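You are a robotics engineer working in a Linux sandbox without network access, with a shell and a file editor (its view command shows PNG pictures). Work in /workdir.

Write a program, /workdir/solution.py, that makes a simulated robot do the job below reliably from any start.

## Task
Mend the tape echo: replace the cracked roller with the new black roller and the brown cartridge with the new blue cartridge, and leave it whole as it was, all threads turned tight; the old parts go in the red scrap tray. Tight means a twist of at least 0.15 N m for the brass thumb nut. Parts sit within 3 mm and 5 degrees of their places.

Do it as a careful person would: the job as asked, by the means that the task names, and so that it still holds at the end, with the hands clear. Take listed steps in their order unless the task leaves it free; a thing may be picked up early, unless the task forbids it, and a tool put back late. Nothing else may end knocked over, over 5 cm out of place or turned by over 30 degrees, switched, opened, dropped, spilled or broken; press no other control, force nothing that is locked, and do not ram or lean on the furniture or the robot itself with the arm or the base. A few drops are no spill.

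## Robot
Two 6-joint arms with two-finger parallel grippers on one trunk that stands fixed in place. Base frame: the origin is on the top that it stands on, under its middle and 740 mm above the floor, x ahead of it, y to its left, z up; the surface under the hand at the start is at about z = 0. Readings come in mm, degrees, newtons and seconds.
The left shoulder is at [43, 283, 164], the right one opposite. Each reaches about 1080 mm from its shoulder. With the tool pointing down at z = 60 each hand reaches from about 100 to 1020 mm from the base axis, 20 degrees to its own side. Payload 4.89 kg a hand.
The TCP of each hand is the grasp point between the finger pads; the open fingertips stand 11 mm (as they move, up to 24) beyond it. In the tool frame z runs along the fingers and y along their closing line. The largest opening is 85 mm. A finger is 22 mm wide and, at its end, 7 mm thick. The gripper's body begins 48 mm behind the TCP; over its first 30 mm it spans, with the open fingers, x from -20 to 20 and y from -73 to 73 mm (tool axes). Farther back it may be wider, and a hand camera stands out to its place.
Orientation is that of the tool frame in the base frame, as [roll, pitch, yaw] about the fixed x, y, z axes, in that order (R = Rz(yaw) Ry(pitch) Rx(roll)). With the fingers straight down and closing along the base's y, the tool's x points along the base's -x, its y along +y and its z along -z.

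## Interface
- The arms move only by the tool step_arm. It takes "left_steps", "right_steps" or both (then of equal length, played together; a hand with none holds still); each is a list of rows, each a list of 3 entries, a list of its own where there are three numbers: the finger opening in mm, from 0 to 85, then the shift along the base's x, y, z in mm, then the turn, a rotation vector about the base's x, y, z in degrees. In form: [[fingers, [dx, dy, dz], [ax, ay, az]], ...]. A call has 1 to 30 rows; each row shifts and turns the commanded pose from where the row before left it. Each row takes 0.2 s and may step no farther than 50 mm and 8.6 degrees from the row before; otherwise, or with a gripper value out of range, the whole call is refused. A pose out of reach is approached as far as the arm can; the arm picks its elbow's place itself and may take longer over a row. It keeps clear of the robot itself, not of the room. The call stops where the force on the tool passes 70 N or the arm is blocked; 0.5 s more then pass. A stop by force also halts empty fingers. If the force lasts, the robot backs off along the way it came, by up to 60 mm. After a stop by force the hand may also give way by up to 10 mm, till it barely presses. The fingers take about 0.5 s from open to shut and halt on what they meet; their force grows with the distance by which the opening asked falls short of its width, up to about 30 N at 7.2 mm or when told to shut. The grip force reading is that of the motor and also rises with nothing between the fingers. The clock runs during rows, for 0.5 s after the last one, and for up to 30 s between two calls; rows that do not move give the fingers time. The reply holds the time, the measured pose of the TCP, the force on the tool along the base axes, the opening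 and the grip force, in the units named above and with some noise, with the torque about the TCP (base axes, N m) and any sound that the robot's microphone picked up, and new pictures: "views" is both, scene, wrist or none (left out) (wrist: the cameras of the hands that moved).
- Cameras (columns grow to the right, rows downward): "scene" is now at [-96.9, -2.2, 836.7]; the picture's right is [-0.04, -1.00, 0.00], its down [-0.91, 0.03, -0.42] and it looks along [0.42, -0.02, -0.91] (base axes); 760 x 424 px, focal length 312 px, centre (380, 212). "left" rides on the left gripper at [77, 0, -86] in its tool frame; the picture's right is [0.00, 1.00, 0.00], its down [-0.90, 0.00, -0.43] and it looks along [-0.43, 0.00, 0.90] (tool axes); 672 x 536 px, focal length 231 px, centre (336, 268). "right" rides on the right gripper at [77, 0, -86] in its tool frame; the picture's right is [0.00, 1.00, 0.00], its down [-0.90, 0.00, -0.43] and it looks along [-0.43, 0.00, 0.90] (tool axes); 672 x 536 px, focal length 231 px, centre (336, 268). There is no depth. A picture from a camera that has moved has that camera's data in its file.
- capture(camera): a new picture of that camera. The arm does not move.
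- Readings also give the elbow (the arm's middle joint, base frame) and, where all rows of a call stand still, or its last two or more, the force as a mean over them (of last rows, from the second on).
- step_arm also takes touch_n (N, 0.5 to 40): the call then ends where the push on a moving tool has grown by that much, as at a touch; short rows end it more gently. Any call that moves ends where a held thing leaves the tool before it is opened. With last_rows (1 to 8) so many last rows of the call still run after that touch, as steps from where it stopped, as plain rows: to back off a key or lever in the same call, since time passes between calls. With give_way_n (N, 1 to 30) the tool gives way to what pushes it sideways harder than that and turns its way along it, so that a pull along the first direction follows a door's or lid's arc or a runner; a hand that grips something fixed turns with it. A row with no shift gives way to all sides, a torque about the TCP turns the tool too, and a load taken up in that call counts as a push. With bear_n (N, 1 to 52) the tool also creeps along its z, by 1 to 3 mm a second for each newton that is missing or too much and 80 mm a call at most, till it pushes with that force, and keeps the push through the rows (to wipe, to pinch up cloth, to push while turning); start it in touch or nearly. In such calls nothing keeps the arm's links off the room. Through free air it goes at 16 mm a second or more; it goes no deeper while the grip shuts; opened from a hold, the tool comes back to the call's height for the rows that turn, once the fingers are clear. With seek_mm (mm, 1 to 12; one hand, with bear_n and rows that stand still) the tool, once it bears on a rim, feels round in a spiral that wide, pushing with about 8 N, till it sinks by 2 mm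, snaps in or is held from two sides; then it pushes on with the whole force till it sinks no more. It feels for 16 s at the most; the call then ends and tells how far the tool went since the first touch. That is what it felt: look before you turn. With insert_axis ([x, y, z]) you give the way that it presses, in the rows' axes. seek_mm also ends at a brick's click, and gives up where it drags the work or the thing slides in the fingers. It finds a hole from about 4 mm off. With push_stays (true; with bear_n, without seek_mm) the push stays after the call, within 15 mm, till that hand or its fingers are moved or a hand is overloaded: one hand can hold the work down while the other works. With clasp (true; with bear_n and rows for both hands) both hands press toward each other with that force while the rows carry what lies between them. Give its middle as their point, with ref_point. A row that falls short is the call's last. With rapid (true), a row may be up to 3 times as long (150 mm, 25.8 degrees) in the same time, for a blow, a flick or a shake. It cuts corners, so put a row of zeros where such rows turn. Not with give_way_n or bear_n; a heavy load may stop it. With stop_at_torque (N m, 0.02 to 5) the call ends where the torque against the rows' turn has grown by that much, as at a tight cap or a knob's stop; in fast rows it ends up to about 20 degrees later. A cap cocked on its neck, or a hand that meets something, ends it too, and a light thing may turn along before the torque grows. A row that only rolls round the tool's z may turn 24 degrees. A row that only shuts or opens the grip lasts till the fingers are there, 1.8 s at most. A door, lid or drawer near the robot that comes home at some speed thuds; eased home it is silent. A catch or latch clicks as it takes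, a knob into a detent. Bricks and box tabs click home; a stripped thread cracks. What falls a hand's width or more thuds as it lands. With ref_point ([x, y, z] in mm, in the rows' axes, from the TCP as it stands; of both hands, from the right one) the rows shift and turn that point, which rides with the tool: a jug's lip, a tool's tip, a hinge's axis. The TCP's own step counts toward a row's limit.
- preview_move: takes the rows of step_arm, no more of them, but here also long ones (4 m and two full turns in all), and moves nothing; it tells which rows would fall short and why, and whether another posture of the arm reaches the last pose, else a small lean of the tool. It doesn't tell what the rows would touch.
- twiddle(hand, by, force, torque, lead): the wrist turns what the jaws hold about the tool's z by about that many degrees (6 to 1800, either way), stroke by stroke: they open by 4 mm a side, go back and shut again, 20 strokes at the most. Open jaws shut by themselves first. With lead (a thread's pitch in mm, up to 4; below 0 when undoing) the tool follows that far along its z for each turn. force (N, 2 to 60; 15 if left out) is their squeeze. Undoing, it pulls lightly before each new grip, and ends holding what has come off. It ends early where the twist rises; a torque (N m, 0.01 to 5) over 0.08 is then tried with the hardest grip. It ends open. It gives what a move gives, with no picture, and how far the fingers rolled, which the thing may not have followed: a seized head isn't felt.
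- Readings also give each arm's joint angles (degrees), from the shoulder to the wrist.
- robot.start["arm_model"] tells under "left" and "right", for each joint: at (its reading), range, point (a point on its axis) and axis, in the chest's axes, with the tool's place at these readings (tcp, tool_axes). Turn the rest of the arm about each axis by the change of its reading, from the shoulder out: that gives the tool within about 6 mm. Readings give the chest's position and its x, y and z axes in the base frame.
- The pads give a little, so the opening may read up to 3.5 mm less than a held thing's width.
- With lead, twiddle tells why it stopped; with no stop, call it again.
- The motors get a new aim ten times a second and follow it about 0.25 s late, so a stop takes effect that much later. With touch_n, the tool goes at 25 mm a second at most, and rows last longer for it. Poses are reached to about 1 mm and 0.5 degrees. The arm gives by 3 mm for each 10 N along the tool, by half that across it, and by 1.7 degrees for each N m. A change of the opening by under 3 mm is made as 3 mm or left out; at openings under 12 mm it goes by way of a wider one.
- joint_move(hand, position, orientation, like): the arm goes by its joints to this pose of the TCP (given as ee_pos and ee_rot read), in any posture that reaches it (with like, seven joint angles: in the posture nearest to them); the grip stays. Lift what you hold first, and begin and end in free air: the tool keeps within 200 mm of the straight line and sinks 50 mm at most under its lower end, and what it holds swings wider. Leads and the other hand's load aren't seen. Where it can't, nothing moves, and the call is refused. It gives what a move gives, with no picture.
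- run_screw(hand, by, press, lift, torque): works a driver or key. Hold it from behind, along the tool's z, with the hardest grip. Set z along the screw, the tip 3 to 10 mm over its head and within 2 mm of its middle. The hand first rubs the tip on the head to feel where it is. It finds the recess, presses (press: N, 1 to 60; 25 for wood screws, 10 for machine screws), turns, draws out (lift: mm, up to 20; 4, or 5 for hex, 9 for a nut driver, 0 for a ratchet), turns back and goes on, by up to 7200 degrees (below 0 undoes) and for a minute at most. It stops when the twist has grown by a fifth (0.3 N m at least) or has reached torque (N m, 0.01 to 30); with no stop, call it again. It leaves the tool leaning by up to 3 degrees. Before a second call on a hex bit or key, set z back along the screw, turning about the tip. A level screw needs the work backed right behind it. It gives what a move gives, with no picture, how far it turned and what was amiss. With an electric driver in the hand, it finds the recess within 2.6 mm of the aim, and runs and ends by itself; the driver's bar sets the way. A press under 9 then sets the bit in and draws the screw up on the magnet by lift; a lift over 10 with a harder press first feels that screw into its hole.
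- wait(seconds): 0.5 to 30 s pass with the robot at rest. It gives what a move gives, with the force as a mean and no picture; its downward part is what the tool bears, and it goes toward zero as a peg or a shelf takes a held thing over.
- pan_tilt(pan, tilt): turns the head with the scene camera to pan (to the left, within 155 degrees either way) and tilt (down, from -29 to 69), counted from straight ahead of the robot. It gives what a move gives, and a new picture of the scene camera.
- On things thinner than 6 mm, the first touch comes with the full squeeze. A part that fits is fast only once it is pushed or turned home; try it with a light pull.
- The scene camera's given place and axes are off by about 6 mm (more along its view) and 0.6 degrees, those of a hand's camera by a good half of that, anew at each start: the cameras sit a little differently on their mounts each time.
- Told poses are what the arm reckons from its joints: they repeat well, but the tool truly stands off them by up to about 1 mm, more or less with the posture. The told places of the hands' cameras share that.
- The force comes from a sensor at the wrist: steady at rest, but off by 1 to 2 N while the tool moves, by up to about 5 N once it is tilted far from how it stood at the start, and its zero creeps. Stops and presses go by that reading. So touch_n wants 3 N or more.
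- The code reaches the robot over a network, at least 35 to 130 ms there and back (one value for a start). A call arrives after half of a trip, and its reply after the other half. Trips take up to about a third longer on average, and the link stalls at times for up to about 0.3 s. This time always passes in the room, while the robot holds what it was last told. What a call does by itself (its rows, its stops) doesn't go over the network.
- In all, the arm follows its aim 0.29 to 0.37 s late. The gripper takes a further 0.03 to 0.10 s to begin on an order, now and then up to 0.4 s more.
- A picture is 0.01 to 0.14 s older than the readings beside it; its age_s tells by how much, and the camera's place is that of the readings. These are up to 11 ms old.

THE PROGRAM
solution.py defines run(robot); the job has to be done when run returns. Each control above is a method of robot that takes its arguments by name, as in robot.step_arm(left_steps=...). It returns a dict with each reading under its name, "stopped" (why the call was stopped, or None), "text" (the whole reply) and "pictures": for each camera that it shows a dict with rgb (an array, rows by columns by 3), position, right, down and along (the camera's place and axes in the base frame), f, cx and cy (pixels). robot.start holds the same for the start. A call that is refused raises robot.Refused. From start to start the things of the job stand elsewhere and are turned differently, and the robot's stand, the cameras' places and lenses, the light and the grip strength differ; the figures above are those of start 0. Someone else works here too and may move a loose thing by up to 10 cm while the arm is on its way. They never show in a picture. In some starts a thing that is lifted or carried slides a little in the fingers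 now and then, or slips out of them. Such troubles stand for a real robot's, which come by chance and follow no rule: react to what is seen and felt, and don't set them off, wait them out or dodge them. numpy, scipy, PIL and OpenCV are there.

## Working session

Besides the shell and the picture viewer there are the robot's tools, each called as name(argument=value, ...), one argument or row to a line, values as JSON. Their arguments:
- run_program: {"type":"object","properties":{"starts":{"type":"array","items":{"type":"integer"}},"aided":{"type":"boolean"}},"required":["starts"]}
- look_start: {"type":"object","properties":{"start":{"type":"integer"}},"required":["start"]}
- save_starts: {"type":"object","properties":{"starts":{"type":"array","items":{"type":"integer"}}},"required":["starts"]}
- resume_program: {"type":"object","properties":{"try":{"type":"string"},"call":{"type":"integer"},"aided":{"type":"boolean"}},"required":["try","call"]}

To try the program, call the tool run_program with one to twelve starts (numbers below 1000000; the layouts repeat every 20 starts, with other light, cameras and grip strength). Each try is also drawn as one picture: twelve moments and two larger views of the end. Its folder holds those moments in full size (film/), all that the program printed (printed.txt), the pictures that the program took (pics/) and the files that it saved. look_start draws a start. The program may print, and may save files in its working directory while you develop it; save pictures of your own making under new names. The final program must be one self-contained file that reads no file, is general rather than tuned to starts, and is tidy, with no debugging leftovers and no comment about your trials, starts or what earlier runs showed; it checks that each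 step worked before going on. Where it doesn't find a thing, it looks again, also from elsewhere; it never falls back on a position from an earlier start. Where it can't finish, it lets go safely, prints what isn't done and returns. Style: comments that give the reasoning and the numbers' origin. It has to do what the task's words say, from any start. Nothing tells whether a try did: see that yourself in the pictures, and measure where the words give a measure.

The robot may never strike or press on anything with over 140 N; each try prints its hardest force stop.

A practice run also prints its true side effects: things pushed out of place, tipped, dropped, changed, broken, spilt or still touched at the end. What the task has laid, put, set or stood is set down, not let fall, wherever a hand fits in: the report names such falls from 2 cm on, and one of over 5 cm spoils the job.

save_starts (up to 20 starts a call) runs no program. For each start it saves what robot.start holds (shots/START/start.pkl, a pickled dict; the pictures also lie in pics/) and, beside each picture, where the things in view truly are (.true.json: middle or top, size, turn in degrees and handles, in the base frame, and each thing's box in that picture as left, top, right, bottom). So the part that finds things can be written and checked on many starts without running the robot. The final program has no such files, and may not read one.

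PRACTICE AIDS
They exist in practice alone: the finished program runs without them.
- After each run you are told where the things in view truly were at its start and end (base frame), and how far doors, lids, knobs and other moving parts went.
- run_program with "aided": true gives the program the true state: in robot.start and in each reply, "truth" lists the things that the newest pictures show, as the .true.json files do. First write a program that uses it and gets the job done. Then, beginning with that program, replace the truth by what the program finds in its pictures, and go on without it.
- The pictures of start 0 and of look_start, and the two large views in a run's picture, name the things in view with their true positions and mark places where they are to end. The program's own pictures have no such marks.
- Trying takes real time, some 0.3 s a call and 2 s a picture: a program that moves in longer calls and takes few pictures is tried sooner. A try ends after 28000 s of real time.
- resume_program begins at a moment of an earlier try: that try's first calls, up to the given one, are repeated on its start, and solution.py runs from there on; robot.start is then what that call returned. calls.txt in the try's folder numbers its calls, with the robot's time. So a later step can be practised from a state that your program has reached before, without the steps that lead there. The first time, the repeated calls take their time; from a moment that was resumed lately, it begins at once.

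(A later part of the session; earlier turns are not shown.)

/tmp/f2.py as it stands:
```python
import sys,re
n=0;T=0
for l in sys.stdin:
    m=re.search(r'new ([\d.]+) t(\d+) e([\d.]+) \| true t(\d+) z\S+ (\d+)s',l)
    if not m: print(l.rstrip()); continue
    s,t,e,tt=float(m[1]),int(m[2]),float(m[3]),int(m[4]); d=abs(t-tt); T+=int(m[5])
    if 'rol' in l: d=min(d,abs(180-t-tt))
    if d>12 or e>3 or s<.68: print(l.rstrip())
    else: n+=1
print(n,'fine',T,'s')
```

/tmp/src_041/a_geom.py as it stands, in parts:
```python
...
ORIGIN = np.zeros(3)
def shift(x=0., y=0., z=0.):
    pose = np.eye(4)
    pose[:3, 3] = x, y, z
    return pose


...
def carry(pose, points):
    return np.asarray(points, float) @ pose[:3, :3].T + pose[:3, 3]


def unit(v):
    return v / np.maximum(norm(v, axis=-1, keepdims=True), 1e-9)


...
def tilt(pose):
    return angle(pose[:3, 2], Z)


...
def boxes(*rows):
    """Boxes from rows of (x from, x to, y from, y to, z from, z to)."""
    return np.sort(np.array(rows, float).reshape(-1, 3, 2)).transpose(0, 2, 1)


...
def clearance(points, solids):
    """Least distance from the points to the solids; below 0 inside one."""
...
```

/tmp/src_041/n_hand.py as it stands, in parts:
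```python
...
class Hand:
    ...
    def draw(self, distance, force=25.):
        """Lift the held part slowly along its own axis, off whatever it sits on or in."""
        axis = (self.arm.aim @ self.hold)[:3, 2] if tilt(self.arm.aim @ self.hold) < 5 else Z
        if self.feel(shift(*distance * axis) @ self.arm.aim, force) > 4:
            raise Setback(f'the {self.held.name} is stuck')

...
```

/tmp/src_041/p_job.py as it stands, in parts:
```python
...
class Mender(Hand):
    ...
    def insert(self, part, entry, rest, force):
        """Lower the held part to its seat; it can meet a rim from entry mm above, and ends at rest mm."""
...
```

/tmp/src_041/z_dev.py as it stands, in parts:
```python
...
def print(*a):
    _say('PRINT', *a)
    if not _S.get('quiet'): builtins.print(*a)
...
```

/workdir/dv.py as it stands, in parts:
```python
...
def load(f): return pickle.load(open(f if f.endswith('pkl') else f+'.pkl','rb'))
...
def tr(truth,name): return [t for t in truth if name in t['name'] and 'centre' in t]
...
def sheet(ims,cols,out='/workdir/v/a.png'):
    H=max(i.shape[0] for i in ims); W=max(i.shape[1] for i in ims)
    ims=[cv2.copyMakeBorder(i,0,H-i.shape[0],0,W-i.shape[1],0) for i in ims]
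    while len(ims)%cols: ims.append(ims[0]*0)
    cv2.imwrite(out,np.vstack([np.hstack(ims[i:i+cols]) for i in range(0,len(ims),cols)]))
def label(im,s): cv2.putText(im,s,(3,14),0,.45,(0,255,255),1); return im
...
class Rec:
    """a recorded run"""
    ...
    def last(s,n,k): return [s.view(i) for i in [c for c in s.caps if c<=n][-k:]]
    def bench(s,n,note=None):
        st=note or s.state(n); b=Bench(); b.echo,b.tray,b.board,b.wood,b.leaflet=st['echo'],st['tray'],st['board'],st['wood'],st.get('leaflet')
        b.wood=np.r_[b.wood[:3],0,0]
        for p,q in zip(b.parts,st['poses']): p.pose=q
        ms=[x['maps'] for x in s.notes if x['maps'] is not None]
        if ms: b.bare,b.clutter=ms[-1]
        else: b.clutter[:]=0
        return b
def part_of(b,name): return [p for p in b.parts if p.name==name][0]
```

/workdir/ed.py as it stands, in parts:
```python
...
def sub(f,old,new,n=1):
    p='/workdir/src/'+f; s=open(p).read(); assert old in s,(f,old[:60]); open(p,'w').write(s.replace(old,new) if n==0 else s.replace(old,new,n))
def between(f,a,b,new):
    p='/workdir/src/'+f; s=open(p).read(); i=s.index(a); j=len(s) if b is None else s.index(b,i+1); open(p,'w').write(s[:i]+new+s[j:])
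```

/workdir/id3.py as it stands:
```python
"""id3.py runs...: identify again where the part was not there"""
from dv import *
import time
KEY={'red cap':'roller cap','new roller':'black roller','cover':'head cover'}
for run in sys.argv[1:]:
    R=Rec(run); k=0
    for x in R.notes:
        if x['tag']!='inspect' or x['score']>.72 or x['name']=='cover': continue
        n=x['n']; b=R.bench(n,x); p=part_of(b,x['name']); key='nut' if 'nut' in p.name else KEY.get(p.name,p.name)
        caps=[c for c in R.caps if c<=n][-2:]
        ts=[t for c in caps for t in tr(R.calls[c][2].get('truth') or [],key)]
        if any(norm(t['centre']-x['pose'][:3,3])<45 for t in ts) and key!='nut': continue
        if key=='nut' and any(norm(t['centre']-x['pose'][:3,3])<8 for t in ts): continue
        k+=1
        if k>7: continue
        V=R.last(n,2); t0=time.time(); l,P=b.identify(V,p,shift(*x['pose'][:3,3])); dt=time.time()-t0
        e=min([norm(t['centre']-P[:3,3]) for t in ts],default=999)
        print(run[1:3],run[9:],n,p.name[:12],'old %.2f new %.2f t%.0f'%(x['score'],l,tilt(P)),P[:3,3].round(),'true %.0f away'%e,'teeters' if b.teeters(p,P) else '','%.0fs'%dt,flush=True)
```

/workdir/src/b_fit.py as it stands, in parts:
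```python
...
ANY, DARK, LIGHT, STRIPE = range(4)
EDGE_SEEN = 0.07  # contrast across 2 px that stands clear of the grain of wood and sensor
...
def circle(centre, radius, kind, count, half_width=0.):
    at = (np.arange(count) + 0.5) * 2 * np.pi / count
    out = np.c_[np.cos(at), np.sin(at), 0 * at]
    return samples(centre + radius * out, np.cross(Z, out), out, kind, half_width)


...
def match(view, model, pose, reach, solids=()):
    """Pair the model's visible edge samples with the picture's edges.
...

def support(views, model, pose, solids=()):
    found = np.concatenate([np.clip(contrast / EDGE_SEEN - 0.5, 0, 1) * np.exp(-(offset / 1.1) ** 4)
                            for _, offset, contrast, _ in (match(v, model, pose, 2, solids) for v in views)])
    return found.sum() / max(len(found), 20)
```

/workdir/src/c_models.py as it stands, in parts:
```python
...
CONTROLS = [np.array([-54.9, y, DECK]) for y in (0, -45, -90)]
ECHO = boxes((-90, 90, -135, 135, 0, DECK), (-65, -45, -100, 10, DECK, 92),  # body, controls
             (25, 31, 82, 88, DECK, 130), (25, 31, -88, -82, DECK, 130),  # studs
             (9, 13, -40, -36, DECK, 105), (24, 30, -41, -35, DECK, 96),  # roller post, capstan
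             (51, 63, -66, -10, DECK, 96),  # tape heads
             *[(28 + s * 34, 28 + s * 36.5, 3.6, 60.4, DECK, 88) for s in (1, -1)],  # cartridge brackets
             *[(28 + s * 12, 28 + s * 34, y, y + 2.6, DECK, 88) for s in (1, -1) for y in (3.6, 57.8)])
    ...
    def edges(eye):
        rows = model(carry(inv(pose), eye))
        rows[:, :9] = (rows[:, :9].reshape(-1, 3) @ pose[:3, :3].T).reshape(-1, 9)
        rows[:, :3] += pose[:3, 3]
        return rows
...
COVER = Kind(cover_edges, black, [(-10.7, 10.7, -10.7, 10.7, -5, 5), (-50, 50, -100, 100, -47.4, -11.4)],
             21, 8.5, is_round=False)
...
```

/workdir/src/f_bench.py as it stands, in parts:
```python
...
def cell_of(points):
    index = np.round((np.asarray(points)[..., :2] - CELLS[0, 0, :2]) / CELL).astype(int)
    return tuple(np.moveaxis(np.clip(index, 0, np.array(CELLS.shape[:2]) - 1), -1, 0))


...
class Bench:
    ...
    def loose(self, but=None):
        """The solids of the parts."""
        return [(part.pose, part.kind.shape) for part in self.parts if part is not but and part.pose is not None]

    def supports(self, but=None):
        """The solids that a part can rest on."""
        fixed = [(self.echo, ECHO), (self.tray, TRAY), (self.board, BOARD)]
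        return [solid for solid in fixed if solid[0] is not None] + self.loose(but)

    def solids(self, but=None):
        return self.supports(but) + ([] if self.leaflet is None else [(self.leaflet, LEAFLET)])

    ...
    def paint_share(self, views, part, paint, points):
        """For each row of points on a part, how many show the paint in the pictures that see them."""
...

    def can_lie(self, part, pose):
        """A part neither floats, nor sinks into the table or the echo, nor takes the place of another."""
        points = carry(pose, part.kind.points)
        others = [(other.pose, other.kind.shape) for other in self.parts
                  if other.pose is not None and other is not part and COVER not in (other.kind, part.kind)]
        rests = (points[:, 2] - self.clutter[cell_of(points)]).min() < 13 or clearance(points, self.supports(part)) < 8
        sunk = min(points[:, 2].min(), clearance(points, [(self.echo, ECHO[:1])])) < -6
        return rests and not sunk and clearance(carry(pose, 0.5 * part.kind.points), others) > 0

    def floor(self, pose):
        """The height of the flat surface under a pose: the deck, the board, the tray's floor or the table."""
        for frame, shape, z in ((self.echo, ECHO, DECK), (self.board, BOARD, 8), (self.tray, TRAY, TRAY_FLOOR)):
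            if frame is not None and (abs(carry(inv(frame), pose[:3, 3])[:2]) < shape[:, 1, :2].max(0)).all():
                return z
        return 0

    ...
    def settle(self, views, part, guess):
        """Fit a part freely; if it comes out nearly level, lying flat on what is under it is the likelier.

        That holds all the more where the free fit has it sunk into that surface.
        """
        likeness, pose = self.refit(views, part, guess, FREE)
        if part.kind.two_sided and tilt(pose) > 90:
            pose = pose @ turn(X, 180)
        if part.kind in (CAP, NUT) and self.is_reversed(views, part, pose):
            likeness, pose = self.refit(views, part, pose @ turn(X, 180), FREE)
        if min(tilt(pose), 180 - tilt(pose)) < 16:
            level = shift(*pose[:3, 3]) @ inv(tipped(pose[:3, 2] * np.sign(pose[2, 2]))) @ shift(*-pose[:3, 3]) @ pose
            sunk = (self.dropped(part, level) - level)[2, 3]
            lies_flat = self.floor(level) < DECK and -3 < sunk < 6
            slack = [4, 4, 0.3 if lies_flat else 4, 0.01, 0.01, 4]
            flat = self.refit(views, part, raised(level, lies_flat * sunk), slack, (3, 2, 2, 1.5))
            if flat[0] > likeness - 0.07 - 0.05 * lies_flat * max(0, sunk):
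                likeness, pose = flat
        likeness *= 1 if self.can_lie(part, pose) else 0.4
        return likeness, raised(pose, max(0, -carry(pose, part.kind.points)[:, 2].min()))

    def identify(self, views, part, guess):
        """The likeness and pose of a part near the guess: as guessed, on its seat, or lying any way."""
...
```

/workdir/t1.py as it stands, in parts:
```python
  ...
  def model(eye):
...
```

View /workdir/v/a.png

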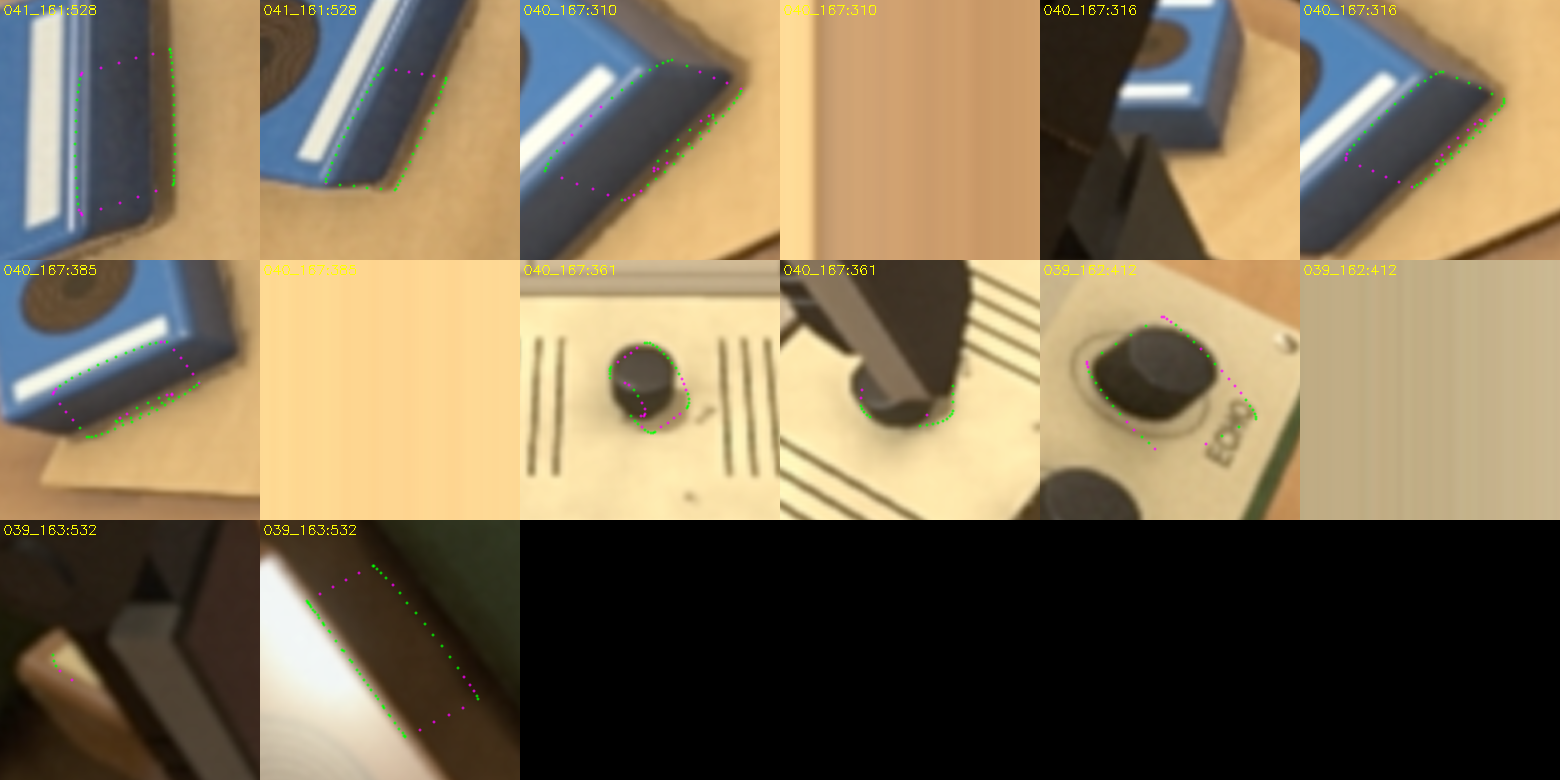

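```bash
cd /workdir; cat > wk.py <<'E'
from dv import *
KEY={'red cap':'roller cap','new roller':'black roller','cover':'head cover'}; OFF={'nut':-1.6,'head cover':-20.4,'roller cap':.5}
def stats(V,p,P,b):
    out=[]; num=np.zeros(6); 
    for v in V:
        rows,off,con,gain=match(v,p.kind.edges,P,2,b.solids(p)); f=np.clip(con/EDGE_SEEN-.5,0,1)*np.exp(-(off/1.1)**4)
        w=(unit(gain[:,:2])@circle(ORIGIN,1,ANY,12)[:6,:2].T)**8
        tot=len(p.kind.edges(carry(inv(P),v.eye)))
        out.append((f,w,len(f)/max(tot,1)))
    worst=sum(len(f)*((f@w+.3)/(w.sum(0)+.6)).min() for f,w,_ in out)/max(1,sum(len(f) for f,_,_ in out))
    return worst,min(o[2] for o in out),min(len(o[0]) for o in out)
if __name__=='__main__':
  rows=[]
  for run in sys.argv[1:]:
    R=Rec(run)
    for x in R.notes:
        if x['tag']!='inspect' or x['score']<.55: continue
        n=x['n']; b=R.bench(n,x); p=part_of(b,x['name']); key='nut' if 'nut' in p.name else KEY.get(p.name,p.name)
        caps=[c for c in R.caps if c<=n][-2:]
        ts=[t for c in caps for t in tr(R.calls[c][2].get('truth') or [],key)]
        e=min([norm(carry(x['pose'],OFF.get(key,0)*Z)-t['centre']) for t in ts],default=999)
        rows.append((run,n,key,x['score'],e,tilt(x['pose']),*stats(R.last(n,2),p,x['pose'],b)))
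  pickle.dump(rows,open('/tmp/wk.pkl','wb'))
E
time python3 wk.py $(ls runs | grep -E '^0(39|40|41)_')
python3 - <<'E'
import pickle,numpy as np
rows=pickle.load(open('/tmp/wk.pkl','rb'))
for key in sorted({r[2] for r in rows}):
    t=np.array([r[3:] for r in rows if r[2]==key and r[4]<3])
    print(key,len(t),'worst pct',np.percentile(t[:,3],[0,2,10,50]).round(2),'vis',np.percentile(t[:,4],[0,2,10,50]).round(2),'n',np.percentile(t[:,5],[0,2,10,50]))
print('false'); 
for r in rows:
    if r[4]>6: print(r[0],r[1],r[2],np.round(r[3:],2))
E
python3 - <<'E'
import sys; sys.path.insert(0,'/workdir')
from wk import *
for a in '041_161:528 040_167:310 040_167:316 040_167:385 040_167:361 039_162:412 039_163:532'.split():
    run,n=a.split(':'); n=int(n); R=Rec(run[:3]+'_start'+run[4:])
    for x in R.notes:
        if x['tag']=='inspect' and x['n']==n:
            b=R.bench(n,x); p=part_of(b,x['name']); V=R.last(n,2); l,P=b.identify(V,p,shift(*x['pose'][:3,3])); print(a,round(l,2),np.round(stats(V,p,P,b),2))
E
```

```text
black roller 113 worst pct [0.4  0.58 0.71 0.88] vis [0.   0.3  0.91 1.  ] n [ 0.   19.48 46.   56.  ]
blue cartridge 69 worst pct [0.31 0.61 0.72 0.84] vis [0.81 0.89 0.9  1.  ] n [109.   118.72 121.   130.  ]
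brown cartridge 68 worst pct [0.45 0.53 0.66 0.8 ] vis [0.65 0.82 0.9  1.  ] n [ 87.   110.34 121.   130.  ]
cracked roller 117 worst pct [0.54 0.59 0.65 0.75] vis [0.2  0.82 0.96 1.  ] n [17. 56. 56. 56.]
head cover 90 worst pct [0.24 0.66 0.82 0.9 ] vis [0.91 0.96 0.98 0.99] n [216.  222.9 224.  225. ]
nut 219 worst pct [0.21 0.58 0.72 0.83] vis [0.   0.74 0.9  1.  ] n [ 0. 50. 50. 64.]
roller cap 187 worst pct [0.1  0.41 0.59 0.8 ] vis [0.   0.67 1.   1.  ] n [ 0. 32. 32. 51.]
false
039_start161 412 black roller [ 0.61 66.76 36.35  0.46  0.65 31.  ]
039_start161 454 black roller [  0.57 253.01  82.39   0.47   0.     0.  ]
039_start161 466 black roller [ 0.67 65.47 39.57  0.35  0.17 11.  ]
039_start162 334 cracked roller [8.80e-01 9.99e+02 0.00e+00 7.90e-01 1.00e+00 8.20e+01]
039_start165 434 cracked roller [9.60e-01 9.99e+02 0.00e+00 9.10e-01 1.00e+00 5.60e+01]
039_start165 540 black roller [9.50e-01 9.99e+02 0.00e+00 8.30e-01 9.70e-01 5.60e+01]
039_start165 546 roller cap [9.30e-01 9.99e+02 0.00e+00 8.50e-01 1.00e+00 3.90e+01]
039_start165 575 roller cap [9.60e-01 9.99e+02 0.00e+00 9.20e-01 1.00e+00 3.90e+01]
039_start165 581 cracked roller [9.60e-01 9.99e+02 0.00e+00 9.00e-01 1.00e+00 5.60e+01]
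039_start165 590 brown cartridge [8.90e-01 9.99e+02 0.00e+00 8.20e-01 9.00e-01 1.21e+02]
040_start163 377 black roller [9.70e-01 9.99e+02 0.00e+00 9.00e-01 1.00e+00 6.40e+01]
040_start167 310 black roller [5.8000e-01 1.7731e+02 3.7310e+01 7.0000e-02 0.0000e+00 0.0000e+00]
040_start167 316 black roller [5.700e-01 1.720e+02 3.206e+01 6.000e-02 0.000e+00 0.000e+00]
040_start167 385 black roller [  0.57 181.49  78.95   0.36   0.     0.  ]
040_start168 165 nut [9.10e-01 9.99e+02 1.80e+02 8.50e-01 1.00e+00 7.20e+01]
040_start168 171 nut [9.20e-01 9.99e+02 1.80e+02 8.30e-01 1.00e+00 5.00e+01]
040_start168 177 head cover [9.30e-01 9.99e+02 0.00e+00 8.70e-01 9.90e-01 2.24e+02]
040_start168 203 head cover [9.80e-01 9.99e+02 0.00e+00 8.90e-01 1.00e+00 2.24e+02]
040_start168 209 roller cap [9.20e-01 9.99e+02 0.00e+00 8.50e-01 1.00e+00 4.70e+01]
040_start168 234 roller cap [9.10e-01 9.99e+02 0.00e+00 7.70e-01 1.00e+00 4.70e+01]
040_start168 240 cracked roller [7.70e-01 9.99e+02 0.00e+00 6.80e-01 9.80e-01 5.90e+01]
040_start168 246 cracked roller [7.80e-01 9.99e+02 0.00e+00 6.60e-01 9.80e-01 5.60e+01]
040_start168 274 cracked roller [8.90e-01 9.99e+02 0.00e+00 8.10e-01 1.00e+00 8.20e+01]
040_start168 283 black roller [9.40e-01 9.99e+02 0.00e+00 8.70e-01 1.00e+00 6.40e+01]
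040_start168 309 black roller [9.20e-01 9.99e+02 0.00e+00 8.00e-01 9.70e-01 5.60e+01]
040_start168 315 roller cap [9.10e-01 9.99e+02 0.00e+00 8.40e-01 1.00e+00 4.60e+01]
040_start168 345 roller cap [9.30e-01 9.99e+02 0.00e+00 8.30e-01 1.00e+00 4.70e+01]
040_start168 351 cracked roller [9.20e-01 9.99e+02 0.00e+00 8.50e-01 1.00e+00 5.60e+01]
040_start168 360 brown cartridge [7.30e-01 9.99e+02 0.00e+00 6.60e-01 8.20e-01 1.10e+02]
040_start168 366 brown cartridge [7.80e-01 9.99e+02 0.00e+00 5.90e-01 9.00e-01 1.21e+02]
040_start168 394 brown cartridge [9.40e-01 9.99e+02 0.00e+00 8.90e-01 1.00e+00 1.34e+02]
040_start168 403 blue cartridge [9.70e-01 9.99e+02 0.00e+00 9.40e-01 1.00e+00 1.34e+02]
040_start168 427 blue cartridge [9.00e-01 9.99e+02 0.00e+00 8.00e-01 9.00e-01 1.21e+02]
040_start168 433 head cover [9.90e-01 9.99e+02 0.00e+00 9.20e-01 1.00e+00 2.24e+02]
040_start168 458 head cover [9.50e-01 9.99e+02 0.00e+00 9.10e-01 9.90e-01 2.29e+02]
040_start168 464 nut [9.30e-01 9.99e+02 0.00e+00 8.40e-01 1.00e+00 7.20e+01]
040_start168 489 nut [9.30e-01 9.99e+02 0.00e+00 8.40e-01 1.00e+00 5.00e+01]
040_start168 527 nut [8.10e-01 9.99e+02 0.00e+00 6.90e-01 1.00e+00 7.20e+01]
040_start168 533 nut [8.90e-01 9.99e+02 1.80e+02 8.10e-01 9.20e-01 6.70e+01]
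040_start168 539 nut [9.20e-01 9.99e+02 1.80e+02 8.60e-01 1.00e+00 5.00e+01]
040_start169 405 cracked roller [8.40e-01 9.99e+02 0.00e+00 7.40e-01 1.00e+00 8.20e+01]
040_start169 411 cracked roller [9.00e-01 9.99e+02 0.00e+00 8.50e-01 1.00e+00 5.60e+01]
040_start169 439 cracked roller [7.80e-01 9.99e+02 0.00e+00 6.70e-01 9.40e-01 7.80e+01]
040_start169 445 cracked roller [9.30e-01 9.99e+02 0.00e+00 8.80e-01 1.00e+00 5.60e+01]
041_start161 528 black roller [5.6000e-01 1.3088e+02 4.3380e+01 7.0000e-02 1.0000e+00 6.4000e+01]
041_start167 520 blue cartridge [ 0.75 40.71 93.78  0.4   0.39 26.  ]
041_start167 541 blue cartridge [ 0.7  34.43 91.74  0.47  0.5  33.  ]
041_start167 547 blue cartridge [ 0.7  17.85 87.7   0.55  0.65 43.  ]
041_start167 553 blue cartridge [  0.69  37.11 102.19   0.5    0.48  32.  ]
041_start167 577 blue cartridge [ 0.66 36.74 94.71  0.47  0.48 32.  ]
041_start171 104 nut [  0.83 220.02  83.16   0.62   0.     0.  ]
041_start172 539 brown cartridge [8.300e-01 4.433e+01 1.779e+02 1.400e-01 0.000e+00 0.000e+00]
041_start172 545 brown cartridge [ 0.61 25.91 83.68  0.28  0.98 65.  ]
041_start172 599 brown cartridge [  0.64  11.48 180.     0.49   1.    62.  ]
041_start172 605 brown cartridge [  0.72   7.77 180.     0.5    1.    66.  ]
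041_start172 611 brown cartridge [  0.69   8.46 180.     0.42   1.    66.  ]
041_start172 640 brown cartridge [  0.67   8.53 180.     0.44   1.    66.  ]
041_start172 646 brown cartridge [  0.71   7.81 180.     0.47   1.    66.  ]
041_start172 668 cracked roller [ 0.71  8.33 88.09  0.37  1.   46.  ]
041_start172 683 brown cartridge [  0.69   8.52 180.     0.44   1.    66.  ]
041_start172 689 brown cartridge [  0.71   7.52 180.     0.49   1.    66.  ]
041_start172 720 brown cartridge [  0.65   8.51 180.     0.47   1.    66.  ]
041_start172 726 brown cartridge [  0.68   7.68 180.     0.45   1.    66.  ]
041_start172 757 brown cartridge [  0.65   8.35 180.     0.47   1.    66.  ]
041_start172 763 brown cartridge [  0.69   7.76 180.     0.45   1.    66.  ]
041_start172 794 brown cartridge [  0.68   8.64 180.     0.43   1.    66.  ]
041_start172 800 brown cartridge [  0.71   7.53 180.     0.49   1.    66.  ]
041_start172 831 brown cartridge [  0.65   8.35 180.     0.45   1.    66.  ]
041_161:528 0.8 [ 0.19  1.   48.  ]
040_167:310 0.61 [0.32 0.   0.  ]
040_167:316 0.71 [0.48 0.   0.  ]
040_167:385 0.69 [0.31 0.   0.  ]
040_167:361 0.68 [ 0.49  0.31 20.  ]
039_162:412 0.6 [0.42 0.   0.  ]
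039_163:532 0.8 [0.09 0.06 5.  ]
real	0m53.188s
user	0m43.455s
sys	0m4.824s
```

```bash
cd /workdir; cat > /tmp/e.py <<'E'
import sys; sys.path.insert(0,'/workdir')
from ed import *
between('b_fit.py','def support(',None,'''def agreement(offset, contrast):
    """For each edge sample, from 0 to 1, how clearly an edge lies within a pixel of it."""
    return np.clip(contrast / EDGE_SEEN - 0.5, 0, 1) * np.exp(-(offset / 1.1) ** 4)


def support(views, model, pose, solids=()):
    found = np.concatenate([agreement(*match(view, model, pose, 2, solids)[1:3]) for view in views])
    return found.sum() / max(len(found), 20)


def soundness(views, model, pose, solids):
    """A factor, 1 at best, that marks a fit down if it is hidden in a picture or lacks the edges of one bearing.

    Any dark band would match the two long sides of a roller seen edge-on.
    """
    seen = wanted = weakest = 0
    for view in views:
        rows, offset, contrast, gain = match(view, model, pose, 2, solids)
        bearings = (unit(gain[:, :2]) @ circle(ORIGIN, 1, ANY, 12)[:6, :2].T) ** 8
        weakest += len(rows) * ((agreement(offset, contrast) @ bearings + 0.3) / (bearings.sum(0) + 0.6)).min()
        seen += len(rows)
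        wanted += max(len(rows), len(model(carry(inv(pose), view.eye))) / 2, 1)
    return min(seen, 0.4 * seen + weakest) / wanted
''')
between('f_bench.py','    def can_lie(','    def floor(','''    def can_lie(self, part, pose):
        """A part neither floats, nor sinks into the table or the echo, nor takes the place of a part or a knob.

        The cover is hollow, so only its knob counts.
        """
        points = carry(pose, part.kind.points)
        others = [(other, shape[:1]) for other, shape in self.loose(part) if part.kind is not COVER]
        others += [(self.echo @ shift(*place), boxes((-6, 6, -6, 6, 0, 8))) for place in CONTROLS]
        rests = (points[:, 2] - self.clutter[cell_of(points)]).min() < 13 or clearance(points, self.supports(part)) < 8
        sunk = min(points[:, 2].min(), clearance(points, [(self.echo, ECHO[:1])])) < -6
        return rests and not sunk and clearance(carry(pose, 0.5 * part.kind.points), others) > 0

''')
sub('f_bench.py',"likeness *= 1 if self.can_lie(part, pose) else 0.4","likeness *= soundness(views, part.kind.edges, pose, self.solids(part)) if self.can_lie(part, pose) else 0.4")
E
python3 /tmp/e.py; ./build.sh; cat idtest.py /tmp/flt.py
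(python3 id3.py $(ls runs | grep -E '^0(39|41)_') > /tmp/id3a.txt &  python3 id3.py $(ls runs | grep -E '^0(38|40)_') > /tmp/id3b.txt; wait); cat /tmp/id3a.txt /tmp/id3b.txt | awk '$0 ~ /new 0\.[5-9][0-9] t/' ; cat /tmp/id3a.txt /tmp/id3b.txt | wc -l
```

```text
2059 solution.py
"""idtest.py pattern runs...: identify again on the recorded close views"""
exec(open('/workdir/dv.py').read())
import time
KEY={'red cap':'roller cap','new roller':'black roller','cover':'head cover'}; OFF={'nut':-1.6,'head cover':-20.4,'roller cap':.5}
pat=sys.argv[1]
for run in sys.argv[2:]:
    R=Rec(run)
    for k,x in enumerate(R.notes):
        if x['tag']!='inspect' or not any(q in x['name'] for q in pat.split(',')): continue
        n=x['n']; b=R.bench(n,x); p=part_of(b,x['name']); V=R.last(n,2); key='nut' if 'nut' in p.name else KEY.get(p.name,p.name)
        if b.board is None or x['n']<62:
            H=[R.view(i,x['mount']) for i in R.caps[:3]]; b.find_board(H)
        ts=[t for v in V for t in tr(v.truth or [],key)]
        mid=np.mean([v.tool[:3,3] for v in V],0); t=min(ts,key=lambda t:norm((t['centre']-mid)[:2])) if ts else None
        near=t is not None and norm((t['centre']-mid)[:2])<90
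        guess=shift(*(np.array(t['centre'])+(4,-3,4))) if near else shift(*mid[:2],10)
        if near and norm(guess[:3,3]-b.seat(p)[:3,3])<9: guess=b.seat(p)
        t0=time.time(); l,P=b.identify(V,p,guess); dt=time.time()-t0
        e=(carry(P,OFF.get(key,0)*Z)-t['centre']).round(1) if t else None
        print(run[9:],n,p.name,'near' if near else 'ABSENT','old %.2f new %.2f'%(x['score'],l),'tilt %.0f/%s'%(tilt(P),t and t['tilt']),e,'z',round(P[2,3]),'%.1fs'%dt)
import sys,re
n=0
for l in sys.stdin:
    m=re.search(r'old ([\d.]+) new ([\d.]+) tilt (\d+)/(\w+) (\[.*\]|None)',l)
    if not m: print(l.rstrip()); continue
    o,nw,t,tt=float(m[1]),float(m[2]),int(m[3]),m[4]
    if tt=='None' or 'ABSENT' in l: continue
    e=max(abs(float(x)) for x in m[5].strip('[]').split()); tt=int(tt); d=abs(t-tt)
    if 'roller' in l: d=min(d,abs(180-t-tt))
    if d>10 or e>2.5 or nw<0.7 or tt>30: print(l.rstrip())
    else: n+=1
print(n,'fine')
39 161 418 new roller old 0.37 new 0.56 t66 [328. 303.  16.] true 141 away  13s
41 167 368 new roller old 0.53 new 0.90 t0 [251.  -7.  86.] true 2 away  7s
43
```

```bash
cd /workdir; (python3 id2.py nut,cap,roller,cartridge,cover $(ls runs | grep -E '^0(39|41)_') > /tmp/id2a.txt &  python3 id2.py nut,cap,roller,cartridge,cover $(ls runs | grep -E '^0(38|40)_') > /tmp/id2b.txt; wait); cat /tmp/id2a.txt /tmp/id2b.txt | python3 /tmp/f2.py
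```

```text
39 161 385 new roller old 0.28 t82 e124 | new 0.15 t67 e124.8 | true t0 z15.0 10s
39 161 406 new roller old 0.47 t33 e347 | new 0.25 t66 e115.6 | true t0 z15.0 10s
39 161 418 new roller old 0.37 t79 e114 | new 0.26 t63 e119.6 | true t0 z15.0 11s
39 161 448 new roller old 0.32 t44 e61 | new 0.27 t88 e118.9 | true t0 z15.0 9s
39 161 460 new roller old 0.31 t34 e67 | new 0.29 t72 e74.1 | true t0 z15.0 11s
39 161 472 new roller old 0.27 t53 e64 | new 0.27 t86 e117.8 | true t0 z15.0 8s
39 162 343 new roller old 0.34 t33 e59 | new 0.23 t57 e60.3 | true t129 z13.0 10s
39 162 358 new roller old 0.24 t80 e68 | new 0.24 t39 e163.3 | true t129 z13.0 10s
39 162 400 new roller old 0.25 t39 e44 | new 0.22 t41 e69.2 | true t129 z13.0 11s
39 162 406 new roller old 0.36 t34 e96 | new 0.25 t46 e66.3 | true t129 z13.0 10s
39 162 418 new roller old 0.42 t85 e46 | new 0.31 t82 e47.1 | true t129 z13.0 9s
39 163 512 cracked roll old 0.54 t90 e43 | new 0.30 t36 e34.2 | true t0 z11.0 10s
39 163 532 cracked roll old 0.26 t24 e148 | new 0.29 t64 e23.2 | true t0 z11.0 11s
38 153 237 cracked roll old 0.78 t0 e3 | new 0.79 t0 e3.1 | true t0 z90.0 10s
38 156 190 cover old 0.31 t180 e219 | new 0.06 t42 e147.8 | true t143 z37.0 31s
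38 156 253 cover old 0.60 t178 e294 | new 0.25 t147 e3.0 | true t143 z37.0 26s
38 156 259 cover old 0.40 t90 e144 | new 0.25 t144 e2.0 | true t143 z37.0 27s
38 156 271 cover old 0.30 t0 e255 | new 0.05 t57 e40.2 | true t143 z37.0 30s
140 fine 813 s
```

```bash
cd /workdir; (python3 idtest.py nut,cap,roller,cartridge,cover 041_start155 041_start162 041_start170 040_start166 > /tmp/ia.txt &  python3 idtest.py nut,cap,roller,cartridge,cover 041_start163 041_start171 039_start164 040_start169 > /tmp/ib.txt; wait); cat /tmp/ia.txt /tmp/ib.txt | python3 /tmp/flt.py
```

```text
155 525 brown cartridge near old 0.66 new 0.66 tilt 0/0 [-0.2  0.1  0. ] z 10 23.7s
155 531 brown cartridge near old 0.59 new 0.59 tilt 0/0 [-0.2  0.4  0. ] z 10 22.0s
155 587 brown cartridge near old 0.66 new 0.66 tilt 0/0 [-0.2  0.1  0.2] z 10 26.0s
155 593 brown cartridge near old 0.64 new 0.64 tilt 0/0 [-0.3  0.2  0. ] z 10 25.2s
162 43 new roller near old 0.95 new 0.95 tilt 39/39 [ 0.8 -0.3 -0.5] z 12 2.2s
162 291 red cap near old 0.76 new 0.76 tilt 84/86 [-0.2  0.3  0.6] z 9 5.3s
162 297 red cap near old 0.84 new 0.84 tilt 93/86 [ 0.6 -0.8  0.2] z 8 2.3s
162 397 red cap near old 0.79 new 0.79 tilt 95/86 [ 0.7 -0.8  0.4] z 8 2.4s
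162 415 red cap near old 0.79 new 0.81 tilt 83/86 [0.9 0.3 0.6] z 9 2.4s
162 440 red cap near old 0.80 new 0.80 tilt 95/86 [ 0.6 -0.5  0.4] z 8 1.9s
162 446 red cap near old 0.90 new 0.90 tilt 84/86 [0.2 0.6 0.5] z 8 2.2s
166 43 new roller near old 0.80 new 0.79 tilt 48/42 [0.2 0.5 0.4] z 13 2.6s
166 278 new roller near old 0.82 new 0.83 tilt 45/42 [ 0.5 -0.   0.2] z 13 2.2s
166 303 new roller near old 0.93 new 0.93 tilt 0/180 [-0.1 -0.1 -0.7] z 14 0.6s
166 309 new roller near old 0.99 new 0.99 tilt 0/180 [-0.6 -0.5 -0.5] z 15 0.5s
166 335 new roller near old 0.93 new 0.93 tilt 0/180 [-0.5 -0.5 -0.9] z 89 0.2s
166 364 red cap near old 0.95 new 0.96 tilt 180/180 [-0.1 -0.2 -0.6] z 86 0.6s
166 389 red cap near old 0.95 new 0.95 tilt 180/180 [-0.1 -0.3 -0.9] z 6 0.6s
166 395 red cap near old 0.96 new 0.96 tilt 180/180 [-0.  -0.4 -1. ] z 6 0.5s
166 420 red cap near old 0.94 new 0.95 tilt 180/180 [-0.3  0.2 -0.9] z 6 0.6s
166 448 red cap near old 0.85 new 0.85 tilt 84/86 [-0.2 -0.   0.6] z 9 2.4s
163 263 red cap near old 0.96 new 0.95 tilt 180/180 [ 0.4 -0.9 -1. ] z 6 0.5s
163 366 red cap near old 0.96 new 0.94 tilt 180/180 [ 0.4 -1.  -1. ] z 6 0.5s
163 391 red cap near old 0.94 new 0.94 tilt 180/180 [-0.4 -0.1 -1. ] z 6 0.5s
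163 416 red cap near old 0.96 new 0.97 tilt 180/180 [-0.2 -0.6 -1. ] z 6 0.6s
163 442 red cap near old 0.76 new 0.71 tilt 98/86 [-0.4 -0.4  0.6] z 9 6.9s
163 448 red cap near old 0.86 new 0.86 tilt 83/86 [ 0.2 -0.6  0.6] z 9 2.3s
163 517 brown cartridge near old 0.65 new 0.58 tilt 0/0 [-0.3 -0.2 -1.1] z 89 22.8s
171 406 red cap near old 0.89 new 0.89 tilt 180/180 [-0.4  0.3 -0.2] z 86 0.5s
171 412 red cap near old 0.93 new 0.93 tilt 180/180 [-0.1  0.5 -0.9] z 86 0.5s
171 437 red cap near old 0.93 new 0.94 tilt 180/180 [ 0.   0.6 -0.8] z 6 0.5s
171 462 red cap near old 0.91 new 0.91 tilt 96/86 [-0.9  0.7  0.6] z 9 2.4s
171 468 red cap near old 0.82 new 0.82 tilt 95/86 [-0.8  0.8  0.5] z 9 2.4s
171 493 red cap near old 0.95 new 0.95 tilt 180/180 [ 0.1  0.1 -0.7] z 6 0.5s
171 518 red cap near old 0.92 new 0.92 tilt 95/86 [-0.7  0.4  0.4] z 8 2.3s
171 543 red cap near old 0.95 new 0.95 tilt 180/180 [ 0.1  0.  -0.9] z 6 0.5s
171 568 red cap near old 0.91 new 0.91 tilt 91/90 [-0.5  0.5  0.5] z 8 2.3s
171 593 red cap near old 0.94 new 0.95 tilt 180/180 [ 0.3 -0.  -0.8] z 6 0.5s
171 601 red cap near old 0.93 new 0.93 tilt 180/180 [ 0.2 -0.  -0.8] z 6 0.5s
171 626 red cap near old 0.96 new 0.96 tilt 94/86 [-0.6  1.3  0.7] z 9 2.1s
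171 651 red cap near old 0.93 new 0.94 tilt 180/180 [ 0.  -0.3 -0.7] z 6 0.4s
171 676 red cap near old 0.86 new 0.86 tilt 89/86 [-0.4  0.2  0.6] z 9 1.7s
164 297 new roller near old 0.98 new 0.98 tilt 0/0 [ 0.3 -0.  -2.6] z 87 0.2s
164 562 right thumb nut near old 0.93 new 0.93 tilt 180/180 [-0.1  0.1 -0.8] z 5 0.7s
164 587 right thumb nut near old 0.81 new 0.81 tilt 89/90 [0.2 0.5 0.4] z 12 2.9s
169 110 left thumb nut near old 0.83 new 0.83 tilt 180/180 [-0.2 -0.1 -1.2] z 84 0.6s
169 135 left thumb nut near old 0.90 new 0.90 tilt 180/180 [ 0.5  0.1 -0.8] z 5 0.6s
169 160 left thumb nut near old 0.70 new 0.70 tilt 180/180 [ 0.2  0.4 -0.8] z 5 12.7s
169 166 left thumb nut near old 0.89 new 0.89 tilt 180/180 [ 0.3  0.4 -0.8] z 5 0.4s
169 291 red cap near old 0.95 new 0.95 tilt 180/180 [ 0.4 -0.3 -0.9] z 6 0.5s
169 389 cracked roller near old 0.92 new 0.91 tilt 0/180 [-0.1 -0.8 -0.5] z 7 0.7s
169 476 cracked roller near old 0.95 new 0.95 tilt 0/180 [ 0.2 -0.5 -0.5] z 10 0.9s
169 516 red cap near old 0.93 new 0.93 tilt 180/180 [ 0.2 -0.2 -0.9] z 6 0.5s
169 541 red cap near old 0.92 new 0.92 tilt 96/86 [-0.2  0.   0.5] z 9 1.8s
169 566 red cap near old 0.98 new 0.98 tilt 180/180 [ 0.7  0.4 -0.9] z 6 0.4s
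169 591 red cap near old 0.93 new 0.93 tilt 88/86 [-0.4  0.   0.2] z 8 2.3s
169 651 cracked roller near old 0.94 new 0.94 tilt 0/180 [ 0.  -0.5 -0.5] z 11 1.0s
169 758 left thumb nut near old 0.89 new 0.89 tilt 180/180 [ 0.6  0.4 -0.8] z 5 0.6s
169 919 cracked roller near old 0.93 new 0.93 tilt 0/180 [ 0.  -0.3 -0.4] z 11 0.6s
292 fine
```

```bash
cd /workdir; cat > id5.py <<'E'
from wk import *
ims=[]
for a in sys.argv[1:]:
    run,n=a.split(':'); n=int(n); R=Rec(run[:3]+'_start'+run[4:])
    for x in R.notes:
        if x['tag']=='inspect' and x['n']==n:
            b=R.bench(n,x); p=part_of(b,x['name']); V=R.last(n,2); P=x['pose']; k=p.kind
            core=carry(P,0.7*k.points[norm(k.points,axis=1)<k.width])
            print(a,p.name,'%.2f'%x['score'],'support %.2f'%support(V,k.edges,P,b.solids(p)),'paint %.2f'%b.paint_share(V,p,k.paint,core[None])[0],'sound %.2f'%soundness(V,k.edges,P,b.solids(p)))
            ims+=[label(draw(v,p.kind.edges,P,b.solids(p),2,380),a) for v in V]
sheet(ims,4)
E
python3 id5.py 041_155:525 041_155:531 041_163:517 041_155:593
```

```text
041_155:525 brown cartridge 0.66 support 0.77 paint 0.22 sound 1.00
041_155:531 brown cartridge 0.59 support 0.78 paint 0.18 sound 1.00
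041_163:517 brown cartridge 0.65 support 0.65 paint 0.42 sound 0.88
041_155:593 brown cartridge 0.64 support 0.78 paint 0.20 sound 1.00
```

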